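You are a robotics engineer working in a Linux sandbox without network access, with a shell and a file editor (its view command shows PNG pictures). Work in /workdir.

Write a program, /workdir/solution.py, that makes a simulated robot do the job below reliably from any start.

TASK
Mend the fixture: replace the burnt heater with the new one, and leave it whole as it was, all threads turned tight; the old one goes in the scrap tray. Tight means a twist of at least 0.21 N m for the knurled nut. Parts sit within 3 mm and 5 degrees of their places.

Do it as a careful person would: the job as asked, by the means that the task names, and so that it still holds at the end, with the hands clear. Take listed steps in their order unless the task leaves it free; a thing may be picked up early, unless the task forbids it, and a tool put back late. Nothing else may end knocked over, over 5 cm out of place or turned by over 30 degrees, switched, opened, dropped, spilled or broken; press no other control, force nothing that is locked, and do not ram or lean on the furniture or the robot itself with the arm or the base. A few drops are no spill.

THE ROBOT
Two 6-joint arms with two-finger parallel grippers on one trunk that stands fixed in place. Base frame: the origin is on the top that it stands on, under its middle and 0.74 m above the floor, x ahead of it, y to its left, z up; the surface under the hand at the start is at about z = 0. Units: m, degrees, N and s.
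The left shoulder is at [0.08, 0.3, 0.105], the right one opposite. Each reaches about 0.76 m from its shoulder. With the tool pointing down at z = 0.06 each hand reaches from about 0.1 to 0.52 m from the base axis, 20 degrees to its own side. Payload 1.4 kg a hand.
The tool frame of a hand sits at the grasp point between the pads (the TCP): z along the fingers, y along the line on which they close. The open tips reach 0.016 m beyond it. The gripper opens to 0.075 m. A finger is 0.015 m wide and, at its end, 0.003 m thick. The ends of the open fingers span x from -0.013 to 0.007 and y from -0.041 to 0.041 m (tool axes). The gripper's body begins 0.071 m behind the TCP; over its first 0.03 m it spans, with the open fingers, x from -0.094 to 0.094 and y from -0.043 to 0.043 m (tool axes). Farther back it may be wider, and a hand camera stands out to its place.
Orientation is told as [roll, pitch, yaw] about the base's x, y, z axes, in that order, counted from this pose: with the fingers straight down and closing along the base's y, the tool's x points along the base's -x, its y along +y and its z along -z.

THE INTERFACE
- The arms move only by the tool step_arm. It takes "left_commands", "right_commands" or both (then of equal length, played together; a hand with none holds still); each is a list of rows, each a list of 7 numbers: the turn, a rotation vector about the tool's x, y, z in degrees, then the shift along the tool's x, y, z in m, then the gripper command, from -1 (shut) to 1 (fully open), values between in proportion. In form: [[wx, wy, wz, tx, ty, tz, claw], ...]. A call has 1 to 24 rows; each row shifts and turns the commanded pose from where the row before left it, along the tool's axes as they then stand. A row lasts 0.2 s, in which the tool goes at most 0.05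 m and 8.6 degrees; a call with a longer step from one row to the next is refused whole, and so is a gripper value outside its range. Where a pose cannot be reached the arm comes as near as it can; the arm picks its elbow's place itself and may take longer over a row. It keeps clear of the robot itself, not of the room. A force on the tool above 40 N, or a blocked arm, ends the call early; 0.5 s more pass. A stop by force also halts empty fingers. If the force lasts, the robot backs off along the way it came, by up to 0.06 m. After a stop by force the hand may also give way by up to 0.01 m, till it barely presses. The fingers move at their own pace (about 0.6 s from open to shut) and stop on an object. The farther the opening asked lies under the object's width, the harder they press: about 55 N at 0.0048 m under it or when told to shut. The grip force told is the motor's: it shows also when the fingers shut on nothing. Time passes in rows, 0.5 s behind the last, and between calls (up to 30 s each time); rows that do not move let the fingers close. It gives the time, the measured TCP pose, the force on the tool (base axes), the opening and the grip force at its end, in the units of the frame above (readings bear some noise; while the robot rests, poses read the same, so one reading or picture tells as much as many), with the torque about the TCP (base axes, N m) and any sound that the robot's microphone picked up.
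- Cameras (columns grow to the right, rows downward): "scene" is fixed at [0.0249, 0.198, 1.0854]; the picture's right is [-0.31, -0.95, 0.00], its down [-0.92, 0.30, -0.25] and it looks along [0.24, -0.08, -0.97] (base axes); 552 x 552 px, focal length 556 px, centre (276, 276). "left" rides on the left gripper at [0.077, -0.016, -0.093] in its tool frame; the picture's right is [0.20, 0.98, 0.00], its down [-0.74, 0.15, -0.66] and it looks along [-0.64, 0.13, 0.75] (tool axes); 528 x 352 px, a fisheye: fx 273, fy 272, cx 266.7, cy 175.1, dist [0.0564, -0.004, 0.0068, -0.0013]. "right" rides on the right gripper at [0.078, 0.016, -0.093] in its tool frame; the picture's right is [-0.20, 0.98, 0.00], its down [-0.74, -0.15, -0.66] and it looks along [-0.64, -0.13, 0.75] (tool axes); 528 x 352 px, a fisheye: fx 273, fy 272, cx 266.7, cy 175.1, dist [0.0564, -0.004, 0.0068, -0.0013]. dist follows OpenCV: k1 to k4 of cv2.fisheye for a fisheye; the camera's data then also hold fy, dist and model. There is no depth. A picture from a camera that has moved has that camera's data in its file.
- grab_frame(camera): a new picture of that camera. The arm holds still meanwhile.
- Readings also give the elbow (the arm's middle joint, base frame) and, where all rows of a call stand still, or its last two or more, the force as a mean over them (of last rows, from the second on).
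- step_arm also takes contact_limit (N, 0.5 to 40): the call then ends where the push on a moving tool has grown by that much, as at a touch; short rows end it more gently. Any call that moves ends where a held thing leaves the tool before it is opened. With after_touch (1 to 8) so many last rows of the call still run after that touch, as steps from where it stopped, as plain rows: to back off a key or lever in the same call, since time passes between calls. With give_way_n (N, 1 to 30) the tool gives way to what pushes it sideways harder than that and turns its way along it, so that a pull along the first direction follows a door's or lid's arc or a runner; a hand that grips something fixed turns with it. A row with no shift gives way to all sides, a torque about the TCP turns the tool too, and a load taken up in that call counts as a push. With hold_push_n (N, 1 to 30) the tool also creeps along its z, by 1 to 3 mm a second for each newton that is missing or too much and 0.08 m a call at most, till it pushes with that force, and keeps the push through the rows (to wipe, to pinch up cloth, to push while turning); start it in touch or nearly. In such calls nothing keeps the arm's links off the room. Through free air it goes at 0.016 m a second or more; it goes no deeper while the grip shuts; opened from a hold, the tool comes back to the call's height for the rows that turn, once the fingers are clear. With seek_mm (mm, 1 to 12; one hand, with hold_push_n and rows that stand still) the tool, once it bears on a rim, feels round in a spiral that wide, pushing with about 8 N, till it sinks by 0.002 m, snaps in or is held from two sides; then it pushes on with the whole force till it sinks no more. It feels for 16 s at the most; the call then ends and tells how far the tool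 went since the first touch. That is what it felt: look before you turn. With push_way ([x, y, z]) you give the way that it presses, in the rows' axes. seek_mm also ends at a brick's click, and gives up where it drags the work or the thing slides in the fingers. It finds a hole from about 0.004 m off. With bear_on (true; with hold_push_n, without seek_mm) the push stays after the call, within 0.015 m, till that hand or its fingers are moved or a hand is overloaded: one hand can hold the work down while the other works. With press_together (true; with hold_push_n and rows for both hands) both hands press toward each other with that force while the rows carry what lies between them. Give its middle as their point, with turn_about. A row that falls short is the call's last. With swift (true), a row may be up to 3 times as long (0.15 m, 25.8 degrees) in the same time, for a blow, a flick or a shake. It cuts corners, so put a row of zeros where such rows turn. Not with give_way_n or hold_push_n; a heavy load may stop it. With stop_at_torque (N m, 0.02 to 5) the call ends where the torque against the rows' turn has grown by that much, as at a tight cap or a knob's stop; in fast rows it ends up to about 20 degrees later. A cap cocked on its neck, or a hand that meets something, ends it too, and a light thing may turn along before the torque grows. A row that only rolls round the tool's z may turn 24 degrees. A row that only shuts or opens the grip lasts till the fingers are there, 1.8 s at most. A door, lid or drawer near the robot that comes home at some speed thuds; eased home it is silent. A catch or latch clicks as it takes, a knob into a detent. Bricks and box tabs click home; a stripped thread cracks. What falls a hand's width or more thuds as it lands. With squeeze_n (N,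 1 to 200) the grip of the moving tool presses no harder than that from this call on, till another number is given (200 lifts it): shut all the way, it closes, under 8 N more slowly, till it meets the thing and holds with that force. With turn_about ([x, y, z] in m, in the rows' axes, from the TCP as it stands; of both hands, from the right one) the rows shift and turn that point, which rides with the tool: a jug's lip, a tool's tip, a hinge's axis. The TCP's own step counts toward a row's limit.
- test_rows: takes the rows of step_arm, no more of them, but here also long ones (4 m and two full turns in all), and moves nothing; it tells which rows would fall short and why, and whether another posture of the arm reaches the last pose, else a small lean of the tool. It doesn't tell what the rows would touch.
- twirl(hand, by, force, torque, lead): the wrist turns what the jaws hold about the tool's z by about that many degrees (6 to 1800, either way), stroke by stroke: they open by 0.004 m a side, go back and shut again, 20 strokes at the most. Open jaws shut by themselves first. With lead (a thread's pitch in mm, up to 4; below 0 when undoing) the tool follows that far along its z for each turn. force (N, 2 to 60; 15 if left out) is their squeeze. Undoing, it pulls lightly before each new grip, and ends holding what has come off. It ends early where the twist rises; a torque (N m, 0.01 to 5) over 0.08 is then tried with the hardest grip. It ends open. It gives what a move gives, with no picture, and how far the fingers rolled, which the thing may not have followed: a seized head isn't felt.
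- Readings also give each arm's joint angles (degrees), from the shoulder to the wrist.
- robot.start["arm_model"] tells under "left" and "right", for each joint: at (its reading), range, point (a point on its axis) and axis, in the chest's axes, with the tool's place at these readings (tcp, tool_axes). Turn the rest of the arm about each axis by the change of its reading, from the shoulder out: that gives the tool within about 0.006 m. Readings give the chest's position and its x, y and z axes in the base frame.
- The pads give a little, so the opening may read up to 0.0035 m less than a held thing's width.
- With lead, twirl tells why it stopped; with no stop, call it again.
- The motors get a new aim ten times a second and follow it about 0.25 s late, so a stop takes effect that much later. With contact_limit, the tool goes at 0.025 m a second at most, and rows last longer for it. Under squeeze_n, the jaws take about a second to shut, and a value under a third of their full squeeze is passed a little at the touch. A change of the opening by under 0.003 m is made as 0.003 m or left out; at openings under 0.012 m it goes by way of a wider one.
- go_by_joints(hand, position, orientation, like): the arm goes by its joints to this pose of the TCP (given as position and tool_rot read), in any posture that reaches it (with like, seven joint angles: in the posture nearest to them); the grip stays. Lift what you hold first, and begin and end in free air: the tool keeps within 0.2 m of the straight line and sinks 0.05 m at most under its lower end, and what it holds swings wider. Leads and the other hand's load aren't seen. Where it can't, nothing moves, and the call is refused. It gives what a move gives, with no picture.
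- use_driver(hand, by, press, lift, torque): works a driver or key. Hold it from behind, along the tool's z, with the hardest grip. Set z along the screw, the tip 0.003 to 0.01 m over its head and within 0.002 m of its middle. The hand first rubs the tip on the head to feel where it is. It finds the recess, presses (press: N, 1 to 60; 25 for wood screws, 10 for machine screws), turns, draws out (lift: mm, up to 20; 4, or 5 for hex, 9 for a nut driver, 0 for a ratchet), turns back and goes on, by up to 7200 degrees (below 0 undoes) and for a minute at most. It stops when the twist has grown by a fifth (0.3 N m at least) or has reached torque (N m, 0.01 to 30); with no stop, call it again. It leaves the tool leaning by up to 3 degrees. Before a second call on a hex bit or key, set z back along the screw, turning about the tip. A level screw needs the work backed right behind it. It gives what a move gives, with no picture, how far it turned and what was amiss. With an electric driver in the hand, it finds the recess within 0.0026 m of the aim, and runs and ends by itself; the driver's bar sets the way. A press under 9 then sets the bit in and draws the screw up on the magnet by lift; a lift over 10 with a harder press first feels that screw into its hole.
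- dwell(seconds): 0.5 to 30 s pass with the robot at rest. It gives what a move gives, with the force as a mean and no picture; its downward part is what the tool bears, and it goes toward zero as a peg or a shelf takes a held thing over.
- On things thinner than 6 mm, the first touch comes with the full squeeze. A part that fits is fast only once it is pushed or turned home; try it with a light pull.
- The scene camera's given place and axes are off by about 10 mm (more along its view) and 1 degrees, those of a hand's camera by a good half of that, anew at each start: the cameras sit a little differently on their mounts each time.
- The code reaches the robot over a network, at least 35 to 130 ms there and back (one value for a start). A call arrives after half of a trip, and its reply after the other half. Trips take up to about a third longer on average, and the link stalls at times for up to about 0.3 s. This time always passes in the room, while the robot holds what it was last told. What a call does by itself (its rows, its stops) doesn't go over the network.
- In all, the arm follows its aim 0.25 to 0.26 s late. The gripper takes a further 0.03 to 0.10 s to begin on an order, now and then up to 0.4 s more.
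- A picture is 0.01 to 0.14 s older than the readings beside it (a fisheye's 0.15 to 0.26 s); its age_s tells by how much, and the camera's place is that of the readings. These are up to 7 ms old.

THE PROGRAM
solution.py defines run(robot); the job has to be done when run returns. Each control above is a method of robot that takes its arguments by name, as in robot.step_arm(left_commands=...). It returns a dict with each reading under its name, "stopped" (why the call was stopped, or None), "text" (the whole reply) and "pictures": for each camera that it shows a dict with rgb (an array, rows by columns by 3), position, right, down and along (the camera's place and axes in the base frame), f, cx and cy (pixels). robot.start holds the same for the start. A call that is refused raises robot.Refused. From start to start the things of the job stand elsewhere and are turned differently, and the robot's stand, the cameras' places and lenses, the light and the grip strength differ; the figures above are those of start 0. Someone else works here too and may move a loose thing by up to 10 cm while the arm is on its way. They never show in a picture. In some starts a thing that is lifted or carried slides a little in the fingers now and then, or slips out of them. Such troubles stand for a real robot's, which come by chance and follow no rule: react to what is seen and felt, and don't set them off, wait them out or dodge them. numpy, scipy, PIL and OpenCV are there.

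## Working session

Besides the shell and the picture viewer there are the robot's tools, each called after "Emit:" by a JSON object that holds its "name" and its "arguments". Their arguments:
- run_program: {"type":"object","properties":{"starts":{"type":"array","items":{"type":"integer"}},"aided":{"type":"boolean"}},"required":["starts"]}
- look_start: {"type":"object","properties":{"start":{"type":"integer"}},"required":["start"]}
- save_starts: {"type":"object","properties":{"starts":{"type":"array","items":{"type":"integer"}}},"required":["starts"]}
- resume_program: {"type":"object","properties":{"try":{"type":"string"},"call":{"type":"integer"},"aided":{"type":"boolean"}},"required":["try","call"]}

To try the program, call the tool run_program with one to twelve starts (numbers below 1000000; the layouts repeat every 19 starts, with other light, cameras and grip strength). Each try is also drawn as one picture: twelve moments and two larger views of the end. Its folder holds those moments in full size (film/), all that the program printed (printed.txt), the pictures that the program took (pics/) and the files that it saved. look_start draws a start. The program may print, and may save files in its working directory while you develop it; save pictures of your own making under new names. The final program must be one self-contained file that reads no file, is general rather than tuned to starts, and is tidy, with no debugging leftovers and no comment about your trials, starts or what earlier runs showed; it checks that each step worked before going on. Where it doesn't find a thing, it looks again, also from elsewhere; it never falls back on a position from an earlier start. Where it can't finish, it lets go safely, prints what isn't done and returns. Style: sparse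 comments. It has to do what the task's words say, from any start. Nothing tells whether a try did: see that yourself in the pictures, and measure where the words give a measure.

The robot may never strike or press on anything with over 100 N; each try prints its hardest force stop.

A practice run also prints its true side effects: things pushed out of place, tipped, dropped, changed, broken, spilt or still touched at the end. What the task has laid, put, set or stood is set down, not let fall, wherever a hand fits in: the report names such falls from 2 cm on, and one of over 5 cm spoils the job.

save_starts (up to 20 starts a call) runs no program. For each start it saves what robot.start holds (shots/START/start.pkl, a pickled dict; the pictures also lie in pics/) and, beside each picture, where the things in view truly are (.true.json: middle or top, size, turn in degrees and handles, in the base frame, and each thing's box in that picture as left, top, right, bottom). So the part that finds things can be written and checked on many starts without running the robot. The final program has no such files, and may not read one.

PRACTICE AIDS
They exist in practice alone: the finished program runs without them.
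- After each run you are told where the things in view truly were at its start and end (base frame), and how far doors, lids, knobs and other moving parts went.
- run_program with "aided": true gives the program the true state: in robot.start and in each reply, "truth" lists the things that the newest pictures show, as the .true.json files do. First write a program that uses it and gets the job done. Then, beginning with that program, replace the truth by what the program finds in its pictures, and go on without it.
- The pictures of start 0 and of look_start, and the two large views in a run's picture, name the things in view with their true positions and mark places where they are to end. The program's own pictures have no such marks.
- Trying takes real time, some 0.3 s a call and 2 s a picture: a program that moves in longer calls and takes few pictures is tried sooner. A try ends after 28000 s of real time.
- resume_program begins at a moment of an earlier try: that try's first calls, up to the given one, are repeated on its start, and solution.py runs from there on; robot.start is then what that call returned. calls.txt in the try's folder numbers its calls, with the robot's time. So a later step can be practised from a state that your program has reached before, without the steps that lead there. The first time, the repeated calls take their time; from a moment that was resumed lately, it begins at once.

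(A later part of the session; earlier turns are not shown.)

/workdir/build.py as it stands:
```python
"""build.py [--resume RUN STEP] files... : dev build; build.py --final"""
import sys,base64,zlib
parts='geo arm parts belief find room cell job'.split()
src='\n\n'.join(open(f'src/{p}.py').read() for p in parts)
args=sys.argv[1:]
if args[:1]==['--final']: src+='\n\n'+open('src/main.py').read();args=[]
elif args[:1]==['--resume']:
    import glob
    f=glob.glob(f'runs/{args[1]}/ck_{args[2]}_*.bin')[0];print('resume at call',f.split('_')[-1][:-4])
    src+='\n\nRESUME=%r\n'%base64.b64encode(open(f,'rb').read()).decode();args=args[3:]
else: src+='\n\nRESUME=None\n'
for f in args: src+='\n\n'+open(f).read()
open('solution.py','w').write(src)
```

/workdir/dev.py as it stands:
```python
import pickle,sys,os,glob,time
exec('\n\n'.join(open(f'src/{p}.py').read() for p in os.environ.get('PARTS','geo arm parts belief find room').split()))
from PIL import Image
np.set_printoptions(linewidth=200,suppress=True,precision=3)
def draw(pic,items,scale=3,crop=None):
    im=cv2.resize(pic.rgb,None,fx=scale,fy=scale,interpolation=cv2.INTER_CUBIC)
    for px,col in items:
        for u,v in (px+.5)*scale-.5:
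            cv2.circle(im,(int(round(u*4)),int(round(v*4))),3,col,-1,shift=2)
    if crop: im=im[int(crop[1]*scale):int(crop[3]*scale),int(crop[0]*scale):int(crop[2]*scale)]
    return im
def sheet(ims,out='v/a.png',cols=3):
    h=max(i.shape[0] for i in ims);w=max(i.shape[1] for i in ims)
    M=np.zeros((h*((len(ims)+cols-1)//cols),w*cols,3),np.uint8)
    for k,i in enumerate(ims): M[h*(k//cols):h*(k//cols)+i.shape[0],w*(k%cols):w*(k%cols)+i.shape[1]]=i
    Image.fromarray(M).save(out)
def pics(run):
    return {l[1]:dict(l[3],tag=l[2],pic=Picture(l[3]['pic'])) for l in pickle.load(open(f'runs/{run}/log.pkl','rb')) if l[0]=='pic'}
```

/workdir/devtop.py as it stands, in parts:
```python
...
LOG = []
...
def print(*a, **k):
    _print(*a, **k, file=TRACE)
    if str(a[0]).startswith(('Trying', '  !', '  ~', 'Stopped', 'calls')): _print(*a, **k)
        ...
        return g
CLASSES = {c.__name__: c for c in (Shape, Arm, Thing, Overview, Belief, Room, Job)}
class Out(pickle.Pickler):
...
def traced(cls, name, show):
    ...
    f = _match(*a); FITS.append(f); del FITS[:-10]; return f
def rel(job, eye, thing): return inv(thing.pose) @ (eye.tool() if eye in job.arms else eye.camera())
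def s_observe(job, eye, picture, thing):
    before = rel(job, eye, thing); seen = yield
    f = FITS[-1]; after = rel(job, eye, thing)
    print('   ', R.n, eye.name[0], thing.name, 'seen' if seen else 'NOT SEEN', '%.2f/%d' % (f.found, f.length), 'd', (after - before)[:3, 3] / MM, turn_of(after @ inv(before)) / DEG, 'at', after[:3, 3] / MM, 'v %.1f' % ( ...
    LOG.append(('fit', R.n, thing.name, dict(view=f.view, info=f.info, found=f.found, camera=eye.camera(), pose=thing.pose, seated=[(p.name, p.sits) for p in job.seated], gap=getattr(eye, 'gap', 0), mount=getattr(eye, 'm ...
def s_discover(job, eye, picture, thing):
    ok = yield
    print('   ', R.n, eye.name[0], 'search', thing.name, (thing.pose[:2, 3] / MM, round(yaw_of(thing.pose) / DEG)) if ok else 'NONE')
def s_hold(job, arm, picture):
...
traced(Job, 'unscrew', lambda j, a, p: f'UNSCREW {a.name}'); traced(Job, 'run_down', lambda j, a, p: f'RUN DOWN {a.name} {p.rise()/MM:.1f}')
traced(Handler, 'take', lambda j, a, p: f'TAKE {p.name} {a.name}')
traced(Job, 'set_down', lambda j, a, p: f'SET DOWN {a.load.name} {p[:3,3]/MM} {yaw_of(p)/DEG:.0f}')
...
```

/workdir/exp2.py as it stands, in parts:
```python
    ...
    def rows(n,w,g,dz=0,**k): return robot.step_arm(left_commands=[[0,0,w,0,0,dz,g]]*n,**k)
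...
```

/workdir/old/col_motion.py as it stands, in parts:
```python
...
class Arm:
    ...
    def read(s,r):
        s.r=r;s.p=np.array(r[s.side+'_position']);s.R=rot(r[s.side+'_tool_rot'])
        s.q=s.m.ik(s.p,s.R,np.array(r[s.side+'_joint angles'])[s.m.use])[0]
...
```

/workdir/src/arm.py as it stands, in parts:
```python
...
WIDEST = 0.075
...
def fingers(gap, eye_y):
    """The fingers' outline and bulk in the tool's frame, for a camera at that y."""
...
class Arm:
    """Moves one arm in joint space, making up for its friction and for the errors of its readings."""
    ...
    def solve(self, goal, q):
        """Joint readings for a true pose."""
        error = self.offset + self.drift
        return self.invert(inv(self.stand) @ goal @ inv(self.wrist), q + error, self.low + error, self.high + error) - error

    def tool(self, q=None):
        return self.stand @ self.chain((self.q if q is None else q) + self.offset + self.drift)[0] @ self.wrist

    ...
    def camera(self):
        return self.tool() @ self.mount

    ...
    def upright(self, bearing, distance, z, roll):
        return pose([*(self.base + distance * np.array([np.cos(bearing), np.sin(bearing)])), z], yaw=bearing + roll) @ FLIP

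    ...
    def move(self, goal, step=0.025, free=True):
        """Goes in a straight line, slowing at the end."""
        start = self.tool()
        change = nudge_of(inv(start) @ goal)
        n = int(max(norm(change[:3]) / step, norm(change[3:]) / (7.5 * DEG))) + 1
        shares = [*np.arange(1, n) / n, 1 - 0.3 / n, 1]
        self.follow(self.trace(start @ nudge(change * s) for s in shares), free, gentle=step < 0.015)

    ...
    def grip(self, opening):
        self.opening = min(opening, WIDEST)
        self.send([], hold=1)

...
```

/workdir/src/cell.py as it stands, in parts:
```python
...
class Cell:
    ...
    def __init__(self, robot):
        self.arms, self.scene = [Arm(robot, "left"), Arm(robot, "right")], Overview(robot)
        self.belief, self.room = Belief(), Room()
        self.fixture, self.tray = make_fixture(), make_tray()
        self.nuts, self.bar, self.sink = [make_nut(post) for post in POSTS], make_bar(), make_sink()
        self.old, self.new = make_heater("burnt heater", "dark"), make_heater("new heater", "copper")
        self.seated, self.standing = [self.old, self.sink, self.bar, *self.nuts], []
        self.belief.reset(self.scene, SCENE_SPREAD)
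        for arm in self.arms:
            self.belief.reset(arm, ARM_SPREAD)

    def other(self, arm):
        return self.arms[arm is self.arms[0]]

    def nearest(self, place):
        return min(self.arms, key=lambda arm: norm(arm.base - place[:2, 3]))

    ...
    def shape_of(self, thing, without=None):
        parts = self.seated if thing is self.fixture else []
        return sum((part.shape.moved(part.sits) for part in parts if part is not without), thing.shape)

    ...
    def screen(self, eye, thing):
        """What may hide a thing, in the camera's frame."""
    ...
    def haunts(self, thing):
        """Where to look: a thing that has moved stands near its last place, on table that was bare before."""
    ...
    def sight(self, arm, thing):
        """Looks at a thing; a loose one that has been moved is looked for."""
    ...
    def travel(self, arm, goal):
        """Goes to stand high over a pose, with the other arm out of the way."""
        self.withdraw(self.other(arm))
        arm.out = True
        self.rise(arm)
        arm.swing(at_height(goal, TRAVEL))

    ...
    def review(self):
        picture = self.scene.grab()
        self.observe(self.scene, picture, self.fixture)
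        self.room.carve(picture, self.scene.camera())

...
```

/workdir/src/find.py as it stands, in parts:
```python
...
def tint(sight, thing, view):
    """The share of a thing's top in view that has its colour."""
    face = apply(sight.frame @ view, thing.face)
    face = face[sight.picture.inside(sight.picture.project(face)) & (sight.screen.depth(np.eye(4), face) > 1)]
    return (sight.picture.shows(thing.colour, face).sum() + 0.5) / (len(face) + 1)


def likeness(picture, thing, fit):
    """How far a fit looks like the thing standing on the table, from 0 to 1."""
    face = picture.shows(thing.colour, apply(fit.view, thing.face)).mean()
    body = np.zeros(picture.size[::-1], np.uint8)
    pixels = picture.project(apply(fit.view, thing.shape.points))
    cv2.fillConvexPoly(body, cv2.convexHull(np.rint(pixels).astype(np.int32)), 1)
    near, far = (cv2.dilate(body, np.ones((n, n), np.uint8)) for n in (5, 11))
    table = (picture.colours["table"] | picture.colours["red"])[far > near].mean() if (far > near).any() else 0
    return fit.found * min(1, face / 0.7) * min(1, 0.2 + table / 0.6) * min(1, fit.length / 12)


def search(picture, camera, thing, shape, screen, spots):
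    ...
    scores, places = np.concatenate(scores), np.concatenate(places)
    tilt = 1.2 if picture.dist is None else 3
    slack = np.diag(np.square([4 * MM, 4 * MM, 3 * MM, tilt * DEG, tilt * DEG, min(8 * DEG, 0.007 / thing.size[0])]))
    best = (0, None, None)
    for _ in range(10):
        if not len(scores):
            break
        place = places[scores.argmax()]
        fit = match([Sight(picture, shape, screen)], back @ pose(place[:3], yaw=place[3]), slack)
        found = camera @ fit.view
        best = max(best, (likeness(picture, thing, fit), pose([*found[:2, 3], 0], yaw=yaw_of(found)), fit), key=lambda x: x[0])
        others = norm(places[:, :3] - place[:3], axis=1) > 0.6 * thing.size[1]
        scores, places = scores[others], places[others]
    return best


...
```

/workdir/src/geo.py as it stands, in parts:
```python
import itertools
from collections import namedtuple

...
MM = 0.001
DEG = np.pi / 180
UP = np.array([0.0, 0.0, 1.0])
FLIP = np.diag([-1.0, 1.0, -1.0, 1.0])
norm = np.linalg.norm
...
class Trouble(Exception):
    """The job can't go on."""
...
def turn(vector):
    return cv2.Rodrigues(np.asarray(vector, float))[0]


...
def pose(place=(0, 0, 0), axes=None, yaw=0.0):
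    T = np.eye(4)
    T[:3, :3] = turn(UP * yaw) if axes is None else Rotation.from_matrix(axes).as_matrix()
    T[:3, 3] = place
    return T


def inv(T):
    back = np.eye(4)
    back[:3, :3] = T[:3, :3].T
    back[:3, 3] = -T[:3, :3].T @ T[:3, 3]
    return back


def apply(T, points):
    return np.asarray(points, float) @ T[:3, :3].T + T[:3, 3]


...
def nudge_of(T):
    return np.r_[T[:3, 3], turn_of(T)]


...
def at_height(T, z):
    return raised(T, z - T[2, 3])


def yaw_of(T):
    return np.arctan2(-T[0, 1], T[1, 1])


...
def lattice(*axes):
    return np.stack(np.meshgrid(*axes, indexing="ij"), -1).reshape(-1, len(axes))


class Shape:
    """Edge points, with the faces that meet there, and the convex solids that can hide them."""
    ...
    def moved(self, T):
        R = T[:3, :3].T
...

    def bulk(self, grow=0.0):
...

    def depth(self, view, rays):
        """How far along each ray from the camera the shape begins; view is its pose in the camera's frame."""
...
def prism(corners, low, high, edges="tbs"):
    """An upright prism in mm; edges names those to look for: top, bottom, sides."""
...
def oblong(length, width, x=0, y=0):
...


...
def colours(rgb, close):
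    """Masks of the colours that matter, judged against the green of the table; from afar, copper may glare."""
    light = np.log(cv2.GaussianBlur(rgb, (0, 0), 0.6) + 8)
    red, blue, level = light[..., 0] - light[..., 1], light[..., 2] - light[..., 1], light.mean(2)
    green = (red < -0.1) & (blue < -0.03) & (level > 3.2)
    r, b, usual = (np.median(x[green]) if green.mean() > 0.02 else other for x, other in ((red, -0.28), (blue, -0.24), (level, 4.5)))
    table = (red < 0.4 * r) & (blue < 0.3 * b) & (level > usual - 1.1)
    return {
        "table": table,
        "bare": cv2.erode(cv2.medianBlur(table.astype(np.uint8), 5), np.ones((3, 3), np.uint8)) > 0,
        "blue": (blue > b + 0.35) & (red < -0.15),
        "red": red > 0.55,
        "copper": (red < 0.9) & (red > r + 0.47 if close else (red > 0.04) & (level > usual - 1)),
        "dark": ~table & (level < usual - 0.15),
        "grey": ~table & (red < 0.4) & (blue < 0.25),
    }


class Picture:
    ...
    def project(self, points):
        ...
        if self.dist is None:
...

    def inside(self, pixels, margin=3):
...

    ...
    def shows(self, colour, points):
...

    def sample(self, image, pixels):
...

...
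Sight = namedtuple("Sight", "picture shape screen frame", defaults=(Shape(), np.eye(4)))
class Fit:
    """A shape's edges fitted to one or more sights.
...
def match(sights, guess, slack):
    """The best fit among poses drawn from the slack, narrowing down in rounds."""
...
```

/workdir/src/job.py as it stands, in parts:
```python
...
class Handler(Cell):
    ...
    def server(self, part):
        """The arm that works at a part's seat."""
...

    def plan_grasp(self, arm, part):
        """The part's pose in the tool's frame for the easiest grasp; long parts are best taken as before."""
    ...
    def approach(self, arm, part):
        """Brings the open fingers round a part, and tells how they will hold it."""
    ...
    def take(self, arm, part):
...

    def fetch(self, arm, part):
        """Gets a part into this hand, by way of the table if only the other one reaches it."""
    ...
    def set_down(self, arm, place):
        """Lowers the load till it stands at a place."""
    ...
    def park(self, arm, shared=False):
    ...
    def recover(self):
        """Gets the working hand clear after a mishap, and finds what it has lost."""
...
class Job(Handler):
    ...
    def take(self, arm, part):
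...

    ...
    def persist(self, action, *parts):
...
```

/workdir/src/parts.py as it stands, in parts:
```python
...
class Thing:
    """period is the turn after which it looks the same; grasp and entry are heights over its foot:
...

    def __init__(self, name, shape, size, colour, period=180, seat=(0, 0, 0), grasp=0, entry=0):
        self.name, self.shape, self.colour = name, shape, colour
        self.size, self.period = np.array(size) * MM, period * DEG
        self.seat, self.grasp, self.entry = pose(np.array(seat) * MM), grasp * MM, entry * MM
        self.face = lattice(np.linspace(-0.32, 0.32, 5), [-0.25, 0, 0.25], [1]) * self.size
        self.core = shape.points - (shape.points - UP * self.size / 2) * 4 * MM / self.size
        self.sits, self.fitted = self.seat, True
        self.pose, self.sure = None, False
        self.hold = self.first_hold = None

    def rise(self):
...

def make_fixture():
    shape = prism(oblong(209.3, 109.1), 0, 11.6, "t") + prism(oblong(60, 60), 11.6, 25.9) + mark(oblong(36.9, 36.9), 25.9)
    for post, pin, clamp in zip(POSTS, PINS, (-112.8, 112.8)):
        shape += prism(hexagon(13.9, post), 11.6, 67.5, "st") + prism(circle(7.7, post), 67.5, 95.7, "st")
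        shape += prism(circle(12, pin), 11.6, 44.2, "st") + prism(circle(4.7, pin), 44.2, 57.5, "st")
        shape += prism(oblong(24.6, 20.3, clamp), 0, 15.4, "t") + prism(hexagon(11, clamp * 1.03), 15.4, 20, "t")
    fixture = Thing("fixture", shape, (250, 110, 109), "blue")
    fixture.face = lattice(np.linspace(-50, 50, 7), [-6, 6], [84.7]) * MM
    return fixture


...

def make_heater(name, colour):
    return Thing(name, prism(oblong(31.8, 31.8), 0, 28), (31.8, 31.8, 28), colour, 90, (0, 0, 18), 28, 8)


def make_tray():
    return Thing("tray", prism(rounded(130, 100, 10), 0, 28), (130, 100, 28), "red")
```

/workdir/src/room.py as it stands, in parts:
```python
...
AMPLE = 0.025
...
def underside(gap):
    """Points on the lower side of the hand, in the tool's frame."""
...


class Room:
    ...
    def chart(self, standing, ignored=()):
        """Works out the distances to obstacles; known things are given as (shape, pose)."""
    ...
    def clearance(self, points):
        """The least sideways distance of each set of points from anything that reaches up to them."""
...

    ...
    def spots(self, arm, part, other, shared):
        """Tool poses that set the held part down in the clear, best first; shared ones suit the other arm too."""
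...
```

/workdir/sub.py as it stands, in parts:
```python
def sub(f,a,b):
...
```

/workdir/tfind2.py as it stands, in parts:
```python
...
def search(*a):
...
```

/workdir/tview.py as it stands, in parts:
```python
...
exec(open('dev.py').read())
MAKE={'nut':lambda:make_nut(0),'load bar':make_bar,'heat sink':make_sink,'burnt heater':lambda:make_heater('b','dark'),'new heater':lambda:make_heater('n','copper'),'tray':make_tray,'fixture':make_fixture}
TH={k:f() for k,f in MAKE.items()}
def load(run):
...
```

View /workdir/v/a.png

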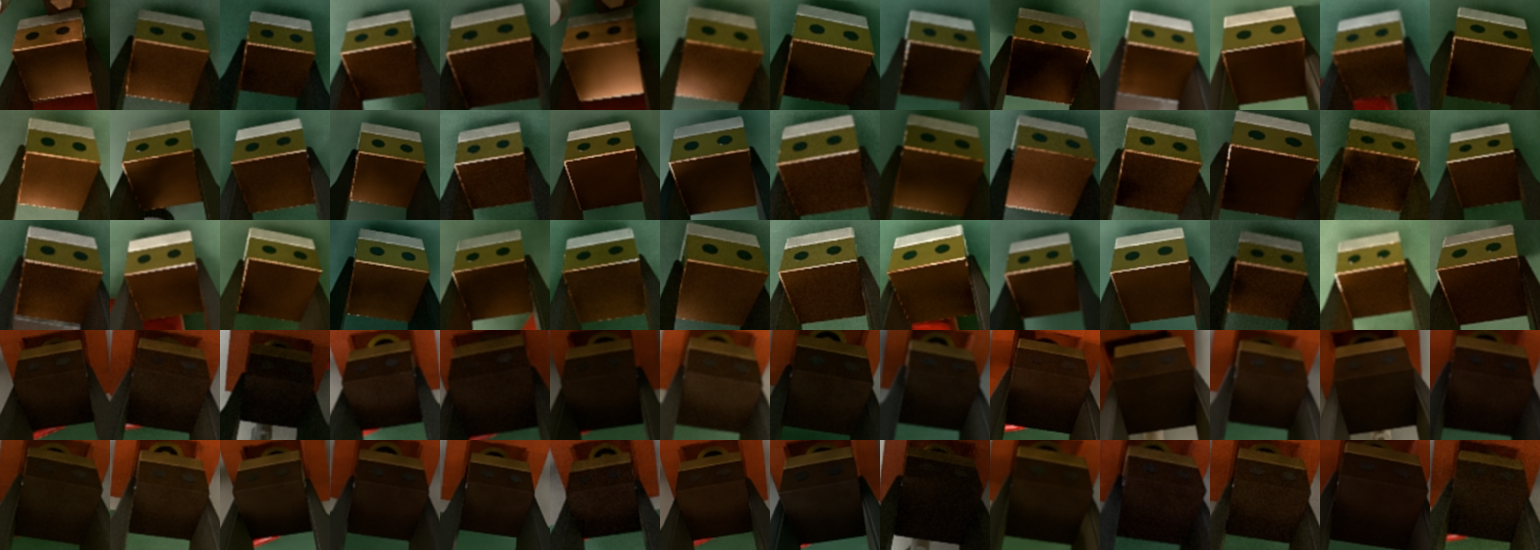

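```bash
cd /workdir && cat > theat3.py <<'E'
exec(open('tview.py').read().split("if __name__")[0])
D=pickle.load(open('heaters.pkl','rb'));prof=[];rows={}
zs=np.arange(-2,30,1.)
for run,kind,call,name,d,data in D:
    pic=Picture(data);V=d['view'];eye=inv(V)[:3,3]
    k=np.argmax([eye@turn(UP*k*np.pi/2)[:,0] for k in range(4)]);R=pose(yaw=k*np.pi/2)
    if (inv(R)[:3,:3]@eye)[0]<0.045: continue
    def col(p): return np.median(pic.sample(pic.soft,pic.project(apply(V@R,p*MM))[None])[0],0)
    tab=np.median(pic.soft[pic.colours['bare']],0) if pic.colours['bare'].mean()>.02 else np.full(3,np.nan)
    if kind=='hold' and name[0]=='n': prof.append([col(lattice([15.9],[-12,-1,0,1,12],[z]))[2]/tab[2] for z in zs])
    f,s,t=col(lattice([15.9],[-10,-5,0,5,10],[3,5])),col(lattice([15.9],[-13,0,13],[14,19,24])),col(lattice([-10,0,10],[-10,0,10],[28]))
    L=lambda c:np.log(c+8)
    rows.setdefault((name,kind),[]).append([L(f)[2]-L(tab)[2],L(s)[2]-L(tab)[2],L(t)[2]-L(tab)[2],L(f)[2]-L(s)[2],*[(L(c)[2]-L(c)[0])-(L(tab)[2]-L(tab)[0]) for c in(f,s,t)],*[(L(c)[0]-L(c)[1])-(L(tab)[0]-L(tab)[1]) for c in(f,s,t)]])
np.set_printoptions(precision=2)
print(np.c_[zs,np.nanmedian(prof,0)].T)
for k,v in rows.items():
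    print(k,len(v),'blue foot side top | foot-side | b-r foot side top | r-g foot side top');print(np.nanpercentile(v,[1,10,50,90,99],0))
E
python3 theat3.py
```

```text
[[-2.   -1.    0.    1.    2.    3.    4.    5.    6.    7.    8.    9.   10.   11.   12.   13.   14.   15.   16.   17.   18.   19.   20.   21.   22.   23.   24.   25.   26.   27.   28.   29.  ]
 [ 0.09  0.32  0.78  1.28  1.51  1.52  1.52  1.54  1.55  1.57  1.63  1.65  1.26  0.67  0.35  0.24  0.24  0.24  0.25  0.25  0.25  0.25  0.25  0.25  0.26  0.26  0.27  0.28  0.43  0.7   0.59  0.11]]
('burnt heater', 'hold') 203 blue foot side top | foot-side | b-r foot side top | r-g foot side top
[[-2.25 -2.52 -2.51  0.02 -1.79 -1.62 -1.36  0.49  0.36  0.51]
 [-2.02 -2.39 -2.33  0.22 -1.62 -1.5  -1.19  0.55  0.47  0.62]
 [-1.61 -2.15 -2.11  0.57 -1.44 -1.26 -1.08  0.63  0.73  0.71]
 [-1.01 -1.82 -1.89  0.89 -1.07 -0.97 -0.88  0.72  1.04  0.81]
 [-0.68 -1.34 -1.42  1.   -0.89 -0.84 -0.62  0.78  1.25  0.93]]
('burnt heater', 'fit') 214 blue foot side top | foot-side | b-r foot side top | r-g foot side top
[[-2.55 -2.62 -2.16 -0.33 -1.94 -1.9  -1.34  0.03  0.13  0.53]
 [-2.34 -2.43 -2.02 -0.02 -1.85 -1.74 -1.18  0.4   0.32  0.59]
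 [-1.97 -2.2  -1.66  0.27 -1.43 -1.24 -1.03  0.63  0.6   0.67]
 [-0.98 -1.72 -1.39  0.8  -0.72 -0.82 -0.84  1.18  1.41  0.74]
 [-0.58 -1.34 -1.13  1.06 -0.57 -0.64 -0.63  1.37  1.59  0.78]]
('new heater', 'fit') 204 blue foot side top | foot-side | b-r foot side top | r-g foot side top
[[-1.77 -1.93 -2.59 -0.11 -0.93 -1.62 -1.99  0.12  0.22  0.32]
 [-0.59 -1.61 -2.33  0.13 -0.35 -1.34 -1.86  0.18  0.29  0.37]
 [ 0.03 -1.21 -1.87  1.07 -0.19 -1.05 -1.66  0.26  0.34  0.8 ]
 [ 0.21 -0.09 -0.04  1.44 -0.14 -0.17 -0.28  0.33  0.4   0.87]
 [ 0.48  0.23  0.16  1.64 -0.12 -0.12 -0.16  0.59  0.82  0.96]]
('new heater', 'hold') 237 blue foot side top | foot-side | b-r foot side top | r-g foot side top
[[-0.42 -1.86 -2.66  0.65 -0.44 -2.25 -1.97  0.21  0.29  0.76]
 [ 0.13 -1.52 -2.46  0.95 -0.25 -1.7  -1.86  0.26  0.35  0.8 ]
 [ 0.39 -1.13 -2.25  1.48 -0.2  -1.22 -1.72  0.33  0.67  0.88]
 [ 0.64 -0.48 -1.99  1.91 -0.15 -0.98 -1.57  0.4   1.02  0.94]
 [ 0.82 -0.19 -1.65  2.25 -0.13 -0.8  -1.3   0.44  1.24  1.02]]
```

```bash
cd /workdir && cat > tkin.py <<'E'
exec(open('dev.py').read())
class Rb: pass
r=Rb();r.start=pickle.load(open('shots/2000/start.pkl','rb'))
np.set_printoptions(precision=0)
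a=Arm(r,'left');print(a.low/DEG,a.high/DEG)
for roll in(0,45,90,-90):
  for dist in(0.2,0.26,0.32,0.38):
    out=[]
    for tilt in(-45,45):
      for z in (0.026,0.07):
        q=a.zero
        for s in(.5,1): q=a.solve(a.upright(0,dist,z,roll*DEG*s),q)
        for s in (.3,.6,1):
            g=a.upright(0,dist,z,roll*DEG)@pose(axes=turn([0,tilt*DEG*s,0]));q=a.solve(g,q)
        e=nudge_of(inv(g)@a.tool(q));out.append('%3d/%.2f %s miss %.0f'%(tilt,z,q/DEG,norm(e[3:])/DEG) if z<.03 else '(%.0f)'%(norm(e[3:])/DEG))
    print(roll,dist,*out)
E
python3 tkin.py
```

```text
[-146.  -86.    4.  -86.    4. -116.] [171. 116. 173.  86. 176. 116.]
0 0.2 -45/0.03 [ -0. -52. 165.  22.  90.  -0.] miss 0 (0)  45/0.03 [-0. 39. 98. 86. 90. -0.] miss 1 (13)
0 0.26 -45/0.03 [ -0. -28. 158.   5.  90.  -0.] miss 0 (0)  45/0.03 [-0. 42. 85. 86. 90. -0.] miss 12 (21)
0 0.32 -45/0.03 [ -0. -11. 148.  -2.  90.  -0.] miss 0 (0)  45/0.03 [-0. 46. 71. 86. 90. -0.] miss 21 (29)
0 0.38 -45/0.03 [ -0.   3. 135.  -3.  90.  -0.] miss 0 (0)  45/0.03 [-0. 52. 55. 86. 90. -0.] miss 31 (37)
45 0.2 -45/0.03 [ 24. -29. 154.  35. 131.  61.] miss 0 (0)  45/0.03 [-19.  35. 106.  81.  72.  19.] miss 0 (4)
45 0.26 -45/0.03 [ 17. -14. 146.  23. 129.  53.] miss 0 (0)  45/0.03 [-16.  43.  89.  86.  70.  22.] miss 2 (11)
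45 0.32 -45/0.03 [ 13.  -1. 136.  18. 127.  49.] miss 0 (0)  45/0.03 [-15.  48.  76.  86.  67.  27.] miss 10 (17)
45 0.38 -45/0.03 [ 11.  11. 123.  17. 126.  46.] miss 0 (0)  45/0.03 [-14.  54.  61.  86.  64.  32.] miss 18 (24)
90 0.2 -45/0.03 [ 22.  -1. 133.  66. 129. 116.] miss 3 (3)  45/0.03 [-37.  20. 129.  62.  55.  44.] miss 0 (0)
90 0.26 -45/0.03 [ 18.  12. 120.  66. 132. 115.] miss 0 (0)  45/0.03 [-30.  27. 117.  63.  52.  51.] miss 0 (0)
90 0.32 -45/0.03 [ 15.  22. 106.  67. 133. 111.] miss 0 (0)  45/0.03 [-25.  35. 102.  65.  50.  57.] miss 0 (0)
90 0.38 -45/0.03 [ 13.  34.  88.  71. 134. 108.] miss 0 (0)  45/0.03 [-21.  45.  85.  70.  49.  61.] miss 0 (0)
-90 0.2 -45/0.03 [ -22.   -1.  133.   66.   51. -116.] miss 3 (3)  45/0.03 [ 37.  20. 129.  62. 125. -44.] miss 0 (0)
-90 0.26 -45/0.03 [ -18.   12.  120.   66.   48. -115.] miss 0 (0)  45/0.03 [ 30.  27. 117.  63. 128. -51.] miss 0 (0)
-90 0.32 -45/0.03 [ -15.   22.  106.   67.   47. -111.] miss 0 (0)  45/0.03 [ 25.  35. 102.  65. 130. -57.] miss 0 (0)
-90 0.38 -45/0.03 [ -13.   34.   88.   71.   46. -108.] miss 0 (0)  45/0.03 [ 21.  45.  85.  70. 131. -61.] miss 0 (0)
```

```bash
cd /workdir && cat > theat4.py <<'E'
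exec(open('tview.py').read().split("if __name__")[0])
D=pickle.load(open('heaters.pkl','rb'));ims=[]
for run,kind,call,name,d,data in D:
    if name[0]!='n': continue
    pic=Picture(data);V=d['view'];eye=inv(V)[:3,3]
    k=np.argmax([eye@turn(UP*k*np.pi/2)[:,0] for k in range(4)]);R=pose(yaw=k*np.pi/2)
    def col(p): return np.median(pic.sample(pic.soft,pic.project(apply(V@R,p*MM))[None])[0],0)
    tab=np.median(pic.soft[pic.colours['bare']],0)
    f,s,t=col(lattice([15.9],[-10,-5,0,5,10],[3,5])),col(lattice([15.9],[-13,0,13],[14,19,24])),col(lattice([-10,0,10],[-10,0,10],[28]))
    L=lambda c:np.log(c+8)
    if L(f)[2]-L(tab)[2]<-.5 or L(t)[2]-L(tab)[2]>-.8:
        c=pic.project(apply(V,[[0,0,0.014]]))[0]
        im=cv2.resize(cv2.getRectSubPix(pic.rgb,(110,110),(float(c[0]),float(c[1]))),None,fx=1,fy=1)
        cv2.putText(im,'%s %d'%(run[-4:],call),(0,10),0,.35,(255,255,0));cv2.putText(im,'%s %.2f'%(kind,d['found']),(0,105),0,.35,(255,255,0));ims.append(im)
print(len(ims));sheet(ims[:70],cols=14)
E
python3 theat4.py
```

```text
48
```

View /workdir/v/a.png

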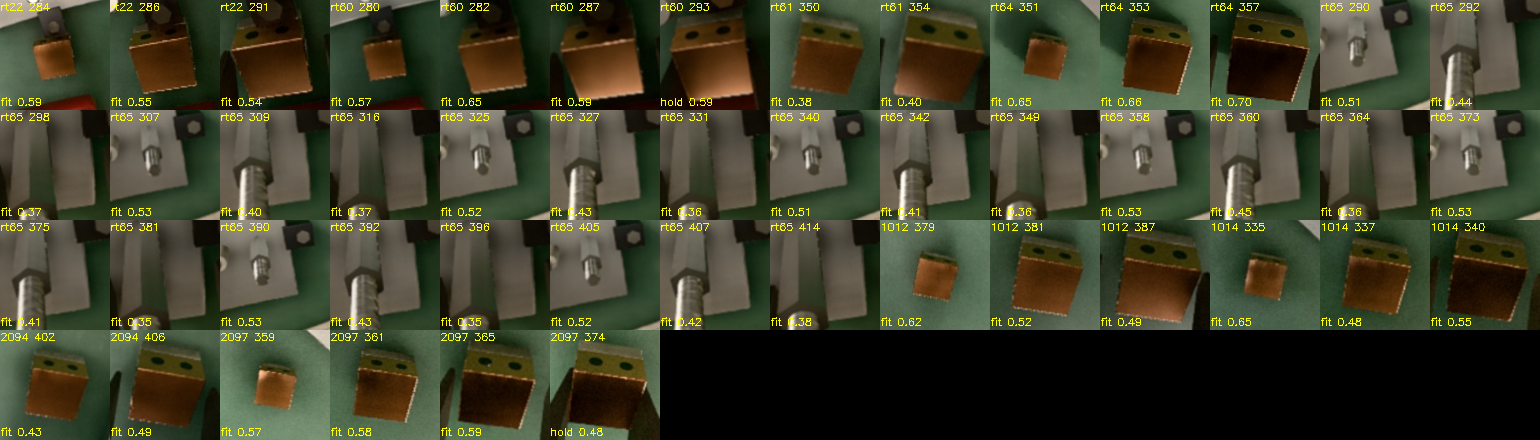

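```bash
cd /workdir && cp -r src old/src036 && cat > /tmp/e.py <<'E'
from sub import sub
sub('src/geo.py','''    return {
        "table": table,
''','''    pale = blue - red > b - r - 0.65
    return {
        "table": table,
        "any": ~table,
        "pale": pale,
        "warm": ~pale | (not close),
''')
sub('src/parts.py','''    def __init__(self, name, shape, size, colour, period=180, seat=(0, 0, 0), grasp=0, entry=0):
        self.name, self.shape, self.colour = name, shape, colour
        self.size, self.period = np.array(size) * MM, period * DEG
        self.seat, self.grasp, self.entry = pose(np.array(seat) * MM), grasp * MM, entry * MM
        self.face = lattice(np.linspace(-0.32, 0.32, 5), [-0.25, 0, 0.25], [1]) * self.size
        self.core = shape.points - (shape.points - UP * self.size / 2) * 4 * MM / self.size
        self.sits, self.fitted = self.seat, True
        self.pose, self.sure = None, False
        self.hold = self.first_hold = None
''','''    lie, patches = 0, ()

    def __init__(self, name, shape, size, colour, period=180, seat=(0, 0, 0), grasp=0, entry=0):
        self.form(shape, size, colour, period)
        self.name, self.seat, self.grasp, self.entry = name, pose(np.array(seat) * MM), grasp * MM, entry * MM
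        self.sits, self.fitted = self.seat, True
        self.pose, self.sure = None, False
        self.hold = self.first_hold = None

    def form(self, shape, size, colour, period):
        self.shape, self.size, self.colour, self.period = shape, np.array(size) * MM, colour, period * DEG
        self.face = lattice(np.linspace(-0.32, 0.32, 5), [-0.25, 0, 0.25], [1]) * self.size
        self.core = shape.points - (shape.points - UP * self.size / 2) * 4 * MM / self.size

    def guises(self):
        return [self]
''')
sub('src/parts.py','''def make_fixture():
''','''class Heater(Thing):
    """A block on a foot. lie counts the quarter turns by which it has tumbled: after one the foot points along x, after two up."""

    def __init__(self, name, burnt):
        super().__init__(name, Shape(), (1, 1, 1), None, seat=(0, 0, 18), grasp=28, entry=8)
        self.burnt = burnt
        self.lay(0)

    def lay(self, lie):
        size = (28, 31.8, 31.8) if lie == 1 else (31.8, 31.8, 28)
        self.form(prism(oblong(*size[:2]), 0, size[2]), size, "dark" if self.burnt else "any" if lie else "copper", 360 if lie == 1 else 90)
        self.lie, self.patches = lie, []
        if not self.burnt:
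            T = pose(UP * self.size / 2, turn([0, -lie * np.pi / 2, 0]))
            for colour, end, across, heights in (("pale", -1, [-12, -6, 0, 6, 12], [-11, -7]), ("warm", 1, [-13, 0, 13], [0, 5, 11])):
                side, normals = lattice([15.9], across, heights), [turn(UP * k * np.pi / 2) for k in range(4)]
                rows = [(R @ point, R[:, 0]) for R in normals for point in side]
                rows += [(point, UP * end) for point in lattice([-10, 0, 10], [-10, 0, 10], [14 * end])]
                points, normals = np.array(rows).transpose(1, 0, 2)
                self.patches.append((colour, apply(T, points * MM), normals @ T[:3, :3].T))
        return self

    def guises(self):
        """Itself, and once it has been lost, the other ways in which it may lie."""
        return [self] + [copy.copy(self).lay(lie) for lie in range(3 - self.burnt) if lie != self.lie and self.pose is not None]

    def roll_back(self):
        """Counts the held heater as tumbled a quarter less, and its hold likewise."""
        middle = pose(UP * self.size / 2, turn([0, -np.pi / 2, 0]))
        self.lay(self.lie - 1)
        self.hold = self.first_hold = self.hold @ middle @ pose(-UP * self.size / 2)


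def make_fixture():
''')
sub('src/parts.py','''def make_heater(name, colour):
    return Thing(name, prism(oblong(31.8, 31.8), 0, 28), (31.8, 31.8, 28), colour, 90, (0, 0, 18), 28, 8)


''','')
sub('src/geo.py','import itertools\n','import copy\nimport itertools\n')
sub('src/cell.py','make_heater("burnt heater", "dark"), make_heater("new heater", "copper")','Heater("burnt heater", True), Heater("new heater", False)')
sub('src/find.py','''def likeness(picture, thing, fit):
    """How far a fit looks like the thing standing on the table, from 0 to 1."""
''','''def livery(sight, thing, view):
    """How well a thing's pattern shows: the least share of any of its colours, on the faces in plain view."""
    shares = [1]
    for colour, points, normals in thing.patches:
        points = apply(view, points)
        scale = -(points * (normals @ view[:3, :3].T)).sum(1) / np.square(points).sum(1) * sight.picture.focal[0] * MM
        points = points[(scale > 0.4) & sight.picture.inside(sight.picture.project(points)) & (sight.screen.depth(np.eye(4), points) > 1)]
        shares.append((sight.picture.shows(colour, points).sum() + 1) / (len(points) + 1))
    return min(shares)


def likeness(picture, thing, fit):
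    """How far a fit looks like the thing standing on the table, from 0 to 1."""
''')
sub('src/find.py','''        fit = match([Sight(picture, shape, screen)], back @ pose(place[:3], yaw=place[3]), slack)
        found = camera @ fit.view
        best = max(best, (likeness(picture, thing, fit), pose([*found[:2, 3], 0], yaw=yaw_of(found)), fit), key=lambda x: x[0])
''','''        fit = match([sight], back @ pose(place[:3], yaw=place[3]), slack)
        found, like = camera @ fit.view, likeness(picture, thing, fit) * min(1, livery(sight, thing, fit.view) / 0.85) ** 2
        if like > best[0] and norm(allowed - found[:3, 3] * [1, 1, 0], axis=1).min() < 0.008:
            best = like, pose([*found[:2, 3], 0], yaw=yaw_of(found)), fit
''')
E
echo; sed -n 1,200p sub.py
```

```text
def sub(f,a,b):
    s=open(f).read();assert s.count(a)==1,(f,a,s.count(a));open(f,'w').write(s.replace(a,b))
```

```bash
cd /workdir && python3 - <<'E'
s=open('/tmp/e.py').read()
i=s.index("sub('src/find.py','''        fit = match([Sight(picture, shape, screen)]")
s=s[:i].replace('360 if lie == 1 else 90','180 if lie else 90')
s+='''
sub('src/find.py',"""        fit = match([Sight(picture, shape, screen)], back @ pose(place[:3], yaw=place[3]), slack)
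        found = camera @ fit.view
        best = max(best, (likeness(picture, thing, fit), pose([*found[:2, 3], 0], yaw=yaw_of(found)), fit), key=lambda x: x[0])
""","""        fit = match([sight], back @ pose(place[:3], yaw=place[3]), slack)
        fit.view = max(fit.view, fit.view @ pose(yaw=np.pi), key=lambda view: livery(sight, thing, view))
        found = camera @ fit.view
        best = max(best, (likeness(sight, thing, fit), pose([*found[:2, 3], 0], yaw=yaw_of(found)), fit), key=lambda x: x[0])
""")
sub('src/find.py','def likeness(picture, thing, fit):','def likeness(sight, thing, fit):')
sub('src/find.py',"""    face = picture.shows(thing.colour, apply(fit.view, thing.face)).mean()
""","""    picture, pattern = sight.picture, min(1, livery(sight, thing, fit.view) / 0.85) ** 2
    face = picture.shows(thing.colour, apply(fit.view, thing.face)).mean()
""")
sub('src/find.py','return fit.found * min(1, face / 0.7)','return fit.found * pattern * min(1, face / 0.7)')
sub('src/find.py',"def search(picture, camera, thing, shape, screen, spots):","def search(sight, camera, thing, spots):")
sub('src/find.py',"    back = inv(camera)\\n","    picture, shape, back = sight.picture, sight.shape, inv(camera)\\n")
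sub('src/cell.py',"""        shape, screen = self.shape_of(thing), self.screen(eye, thing)
        like, place, fit = search(picture, eye.camera(), thing, shape, screen, self.haunts(thing))
        if like < (0.38 if eye is self.scene else 0.44) or norm(place[:2, 3] - self.nearest(place).base) > 0.5:
            return False
        twist = 0 if thing.pose is None else yaw_of(thing.pose) - yaw_of(place)
""","""        screen, spots = self.screen(eye, thing), self.haunts(thing)
        finds = [(*search(Sight(picture, self.shape_of(guise), screen), eye.camera(), guise, spots), guise) for guise in thing.guises()]
        like, place, fit, guise = max(finds, key=lambda find: find[0])
        if like < (0.38 if eye is self.scene else 0.44) or not self.possible(thing, place):
            return False
        if guise is not thing:
            thing.lay(guise.lie)
        twist = 0 if thing.pose is None or thing.lie else yaw_of(thing.pose) - yaw_of(place)
""")
sub('src/cell.py',"Fit([Sight(picture, shape, screen)], guess","Fit([Sight(picture, self.shape_of(thing), screen)], guess")
sub('src/cell.py',"""    def discover(self""",\'\'\'    def possible(self, thing, place):
        """Whether a place is near enough to an arm, and not that of another part."""
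        others = [other for other in self.standing if other is not thing and self.tray not in (other, thing)]
        return norm(place[:2, 3] - self.nearest(place).base) < 0.5 and all(norm((other.pose - place)[:2, 3]) > 0.025 for other in others)

    def discover(self\'\'\')
sub('src/cell.py',"and tint(sight, thing, fit.view) > 0.4","and tint(sight, thing, fit.view) > 0.4 and livery(sight, thing, fit.view) > 0.6")
sub('src/job.py',\'\'\'    def approach(self, arm, part):
        """Brings the open fingers round a part, and tells how they will hold it."""\'\'\',\'\'\'    def approach(self, arm, part, hold=None):
        """Brings the open fingers round a part, and tells how they will hold it."""\'\'\')
sub('src/job.py',"""        hold = self.plan_grasp(arm, part)
""","""        if hold is None:
            hold = self.plan_grasp(arm, part)
""")
sub('src/job.py',"""    def take(self, arm, part):
        hold = self.approach(arm, part)
""","""    def pick(self, arm, part, hold=None):
        hold = self.approach(arm, part, hold)
""")
sub('src/job.py',"else super().take)(arm, part)","else self.pick)(arm, part)")
sub('src/job.py',"""    def insert(self, arm):
""",\'\'\'    def roll_back(self, arm, heater):
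        """Undoes a heater's last quarter turn: gripped aslant from one side, it is set down from the other."""
        self.fetch(arm, heater)
        self.review()
        self.chart()
        twist = np.pi * round(yaw_of(FLIP @ heater.hold) / np.pi)
        place = self.room.leaning_spot(arm, heater) @ pose(yaw=twist)
        self.set_down(arm, place)
        slant = pose(UP * heater.size / 2, turn([0, -np.pi / 4, 0])) @ pose(UP * SLANT_GRASP, yaw=twist) @ FLIP
        self.pick(arm, heater, inv(slant))
        heater.roll_back()
        self.set_down(arm, place)

    def insert(self, arm):
\'\'\')
sub('src/job.py',"""        if part not in self.seated or not part.fitted:
""","""        while part.lie:
            self.roll_back(arm, part)
        if part not in self.seated or not part.fitted:
""")
sub('src/room.py',"REACH = 0.425\\n","REACH = 0.425\\nSLANT_GRASP = 0.018\\n")
open('src/room.py','a').write(\'\'\'
    def leaning_spot(self, arm, part):
        """The place for a part where the hand has most room to lean over it either way."""
        hand = np.concatenate([underside(part.size[1] + 0.02) - UP * (SLANT_GRASP + back) for back in (0, 0.05, 0.1, 0.17)])
        sweep = [apply(pose(UP * part.size / 2, turn([0, lean, 0])) @ FLIP, hand) for lean in np.linspace(-1, 1, 5) * np.pi / 4]
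        sweep = np.concatenate([*sweep, lattice([-1, 0, 1], [-1, 0, 1], [0]) * part.size / 2])
        stands = lattice(np.arange(-90, 91, 3) * DEG, np.arange(0.25, 0.35, 0.015), [0], np.array([-85, -72, 72, 85]) * DEG)
        places = [arm.upright(*stand) @ FLIP for stand in stands]
        room = np.array([self.clearance(apply(place, sweep)) for place in places])
        best = np.argmax(room.clip(max=AMPLE) - 0.001 * stands[:, 0] ** 4)
        if room[best] < 0:
            raise Trouble(f"there is no room to stand the {part.name} up")
        return places[best]
\'\'\')
'''
open('/tmp/e.py','w').write(s)
E
PYTHONPATH=. python3 /tmp/e.py && sed -i "s/for roll in(0,45,90,-90)/for roll in(72,85)/; s/for dist in(0.2,0.26,0.32,0.38)/for dist in(0.25,0.3,0.34)/" tkin.py && python3 tkin.py
sed -i "s/make_heater('b','dark')/Heater('b',True)/; s/make_heater('n','copper')/Heater('n',False)/" tview.py; grep -ln "make_heater\|search(" *.py | tr '\n' ' '; cat tfind2.py
```

```text
[-146.  -86.    4.  -86.    4. -116.] [171. 116. 173.  86. 176. 116.]
72 0.25 -45/0.03 [ 20.  -0. 132.  50. 135.  93.] miss 0 (0)  45/0.03 [-26.  34. 106.  74.  59.  37.] miss 0 (0)
72 0.3 -45/0.03 [ 17.   9. 123.  47. 135.  88.] miss 0 (0)  45/0.03 [-22.  42.  92.  79.  57.  40.] miss 0 (0)
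72 0.34 -45/0.03 [ 15.  16. 114.  47. 135.  85.] miss 0 (0)  45/0.03 [-20.  49.  79.  84.  56.  42.] miss 0 (4)
85 0.25 -45/0.03 [ 20.   7. 125.  62. 133. 110.] miss 0 (0)  45/0.03 [-29.  28. 115.  66.  54.  46.] miss 0 (0)
85 0.3 -45/0.03 [ 16.  16. 114.  61. 134. 106.] miss 0 (0)  45/0.03 [-25.  35. 103.  69.  52.  50.] miss 0 (0)
85 0.34 -45/0.03 [ 15.  23. 104.  62. 134. 103.] miss 0 (0)  45/0.03 [-23.  41.  92.  72.  51.  53.] miss 0 (0)
exp1.py fit4.py solution.py t.py tfind.py tfind2.py thold.py tjump.py troom.py tscan.py import os,sys,json
os.environ['PARTS']='geo arm parts belief find room cell'
exec(open('dev.py').read())
TR={}
for s in range(59):
    for f in sorted(glob.glob(f'shots/{s}/pics/*.true.json')):
        for t in json.load(open(f))['things']: TR.setdefault(s%19,{})[t['name']]=t
class Fake: pass
_s=search;LAST=[]
def search(*a):
    r=_s(*a);LAST.append(r);return r
for s in range(int(sys.argv[1]),int(sys.argv[2])):
    r=Fake();r.start=pickle.load(open(f'shots/{s}/start.pkl','rb'));c=Cell(r);pic=Picture(r.start['pictures']['scene']);row=[];bad=False
    seen={t['name'] for t in json.load(open(f'shots/{s}/pics/000_scene.true.json'))['things']}
    for th,n in((c.fixture,'load bar'),(c.tray,'scrap tray'),(c.new,'new heater')):
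        ok=c.discover(c.scene,pic,th);t=TR[s%19][n];like=LAST[-1][0]
        d=norm(th.pose[:2,3]-t['centre'][:2])/MM if ok else 0
        row.append('%-22s'%('%.2f '%like+(('WRONG %d'%d if d>45 else 'ok') if ok else 'none')+('' if n in seen else ' hidden')));bad|=not ok or d>45 or like<.48
    if bad: print(s,s%19,' | '.join(row))
```

```bash
cd /workdir && cat > theat5.py <<'E'
exec(open('tview.py').read().split("if __name__")[0])
D=pickle.load(open('heaters.pkl','rb'));rows={}
G=[Heater('n',False).lay(k) for k in range(3)]
for run,kind,call,name,d,data in D:
    if run.endswith('021_start65') or kind!='fit': continue
    pic=Picture(data);V=d['view'];s=Sight(pic,Shape(),fingers(d['gap'],d['mount'][1,3]).bulk(MM).moved(inv(d['mount'])))
    l=[livery(s,G[0],V),max(livery(s,G[1],V@pose(yaw=k*np.pi/2)) for k in range(4)),livery(s,G[2],V)]
    rows.setdefault((name,'far' if norm(V[:3,3])>.19 else 'near'),[]).append(l)
    if name[0]=='n' and l[0]<.75: print(run,call,np.round(l,2),'%.2f'%norm(V[:3,3]))
for k,v in rows.items(): print(k,len(v),*np.percentile(v,[0,5,50,95,100],0).T.round(2))
E
python3 theat5.py; cat > exp40.py <<'E'
def truth_of(job):
    R.grab_frame(camera='scene'); t=[t for t in R.truth if 'new heater' in t['name']]
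    if not t:
        for a in job.arms:
            R.grab_frame(camera=a.name); t += [t for t in R.truth if 'new heater' in t['name']]
    return [(x['centre'], x['yaw'], x['tilt']) for x in t[:1]]
def work(job, name):
    job.persist(job.survey)
    part = job.new; arm = job.server(part); rnd = np.random.default_rng(int(abs(job.fixture.pose[0, 3]) * 1e6))
    def right():
        while part.lie: job.roll_back(arm, part); print('  ~ rolled back', R.n, part.lie, truth_of(job))
        job.fetch(arm, part)
    for k in range(4):
        job.persist(right)
        if k == 3: break
        job.review(); job.chart()
        tool = next(job.room.spots(arm, part, job.other(arm), False))
        job.travel(arm, tool)
        arm.move(at_height(tool, rnd.uniform(0.09, 0.14)) @ pose(axes=turn([rnd.uniform(-25, 25) * DEG, rnd.uniform(-60, -35) * DEG, 0])))
        arm.grip(WIDEST)
        job.recover()
        print('  ~ dropped', R.n, 'lie', part.lie, part.pose[:2, 3] / MM, round(yaw_of(part.pose) / DEG), truth_of(job))
    job.park(arm)
E
python3 - <<'E'
from sub import sub
sub('devtop.py',"(Shape, Arm, Thing, Overview","(Shape, Arm, Thing, Heater, Overview")
sub('devtop.py',"traced(Handler, 'take', lambda j, a, p: f'TAKE {p.name} {a.name}')","traced(Handler, 'pick', lambda j, a, p, h=None: f'TAKE {p.name} {a.name} lie {p.lie} slant {h is not None}')")
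sub('devtop.py',"round(yaw_of(thing.pose) / DEG)) if ok else 'NONE')","round(yaw_of(thing.pose) / DEG)) if ok else 'NONE', 'lie', thing.lie, 'likes', LIKES); LIKES.clear()")
sub('devtop.py',"def rel(job","""LIKES = []
_search = search
def search(sight, camera, thing, spots):
    r = _search(sight, camera, thing, spots); LIKES.append('%d:%.2f' % (thing.lie, r[0]))
    LOG.append(('search', R.n, thing.name, dict(lie=thing.lie, like=r[0], place=r[1], camera=camera, screen=sight.screen.solids, spots=spots.astype(np.float16), truth=R.truth)))
    return r
def rel(job""")
sub('devtop.py',"'%.2f/%d' % (f.found, f.length), 'd',","'%.2f/%d' % (f.found, f.length), ('lie %d livery %.2f' % (thing.lie, livery(Sight(picture, Shape(), job.screen(eye, thing)), thing, f.view)) if thing.patches else ''), 'd',")
sub('devtop.py',"dict(view=f.view, info=f.info,","dict(lie=thing.lie, view=f.view, info=f.info,")
E
python3 build.py devtop.py exp40.py && python3 tfind2.py 2000 2025
```

```text
021_start22 286 [0.27 0.14 0.05] 0.18
021_start22 291 [0.27 0.27 0.05] 0.15
021_start60 282 [0.09 0.19 0.05] 0.17
021_start60 287 [0.09 0.55 0.05] 0.15
021_start64 353 [0.73 0.14 0.05] 0.17
021_start64 357 [0.45 0.14 0.05] 0.14
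028_start1014 337 [0.55 0.19 0.05] 0.17
028_start1014 340 [0.27 0.24 0.05] 0.15
('burnt heater', 'near') 132 [0.09 0.09 0.09 0.09 0.64] [0.09 0.09 0.14 0.46 0.64] [0.05 0.05 0.15 0.25 0.5 ]
('burnt heater', 'far') 80 [0.09 0.99 1.   1.   1.  ] [0.09 0.09 0.09 0.46 0.8 ] [0.05 0.1  0.1  0.1  0.8 ]
('new heater', 'far') 60 [0.9 1.  1.  1.  1. ] [0.09 0.09 0.09 0.23 0.36] [0.05 0.1  0.1  0.1  0.2 ]
('new heater', 'near') 120 [0.09 0.54 1.   1.   1.  ] [0.14 0.24 0.33 0.43 0.55] [0.05 0.05 0.05 0.15 0.15]
2003 8 0.59 ok                | 0.27 none              | 0.10 none             
2008 13 0.53 ok                | 0.40 ok                | 0.45 ok               
2009 14 0.64 ok                | 0.78 ok                | 0.48 ok               
2017 3 0.61 ok                | 0.74 ok                | 0.44 ok               
2018 4 0.63 ok                | 0.35 none              | 0.52 ok               
2022 8 0.61 ok                | 0.44 ok                | 0.50 ok               
2024 10 0.28 none              | 0.67 ok                | 0.21 none             
```

```bash
cd /workdir && cat > theat6.py <<'E'
exec(open('tview.py').read().split("if __name__")[0])
D=pickle.load(open('heaters.pkl','rb'));ims=[]
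G=Heater('n',False)
for run,kind,call,name,d,data in D:
    if (run[-4:],call) not in(('rt22',291),('rt60',287),('rt64',357),('1014',340),('2097',365),('1012',387)): continue
    pic=Picture(data);V=d['view'];c=pic.project(apply(V,[[0,0,0.014]]))[0]
    pic.rgb=(255*(pic.rgb/255.)**.5).astype(np.uint8)
    _,p,n=G.patches[0];p=apply(V,p);p=p[-(p*(n@V[:3,:3].T)).sum(1)>.03];px=pic.project(p);ok=pic.shows('pale',p)
    print(run,call,pic.sample(pic.soft,px[None])[0].astype(int).tolist(),np.median(pic.soft[pic.colours['bare']],0))
    ims.append(draw(pic,[(px[ok],(0,255,0)),(px[~ok],(255,0,0))],3,(c[0]-45,max(c[1]-50,0),c[0]+45,c[1]+40)))
sheet(ims,cols=6)
E
python3 theat6.py
```

```text
021_start22 291 [[24, 12, 3], [26, 12, 1], [32, 20, 8], [22, 12, 2], [44, 32, 16], [34, 21, 6], [26, 15, 5], [25, 14, 3], [47, 43, 25], [51, 45, 27]] [72.18  95.607 71.   ]
021_start60 287 [[14, 6, 0], [16, 8, 1], [23, 16, 5], [14, 8, 0], [23, 16, 3], [23, 14, 4], [12, 5, 1], [12, 6, 0], [27, 27, 10], [33, 31, 12]] [54.691 79.832 55.785]
021_start64 357 [[39, 39, 15], [44, 44, 19], [37, 36, 13], [48, 46, 23], [39, 38, 14], [48, 45, 22], [38, 37, 14], [47, 46, 23], [40, 37, 15], [46, 44, 21]] [62.5   86.465 64.106]
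028_start1012 387 [[59, 57, 37], [66, 64, 42], [54, 52, 32], [63, 61, 39], [55, 55, 36], [57, 56, 34], [56, 54, 32], [63, 62, 40], [51, 49, 28], [68, 64, 43]] [ 78.418 101.011  77.893]
028_start1014 340 [[48, 45, 17], [59, 55, 27], [53, 50, 22], [64, 58, 29], [52, 48, 20], [60, 53, 27], [55, 51, 23], [62, 57, 31], [56, 52, 26], [63, 57, 29]] [71.276 95.336 72.432]
034_start2097 365 [[51, 50, 23], [59, 55, 28], [44, 44, 17], [58, 56, 30], [53, 52, 25], [58, 56, 28], [48, 49, 19], [61, 57, 29], [51, 49, 23], [66, 63, 36]] [102.332 126.657  98.985]
```

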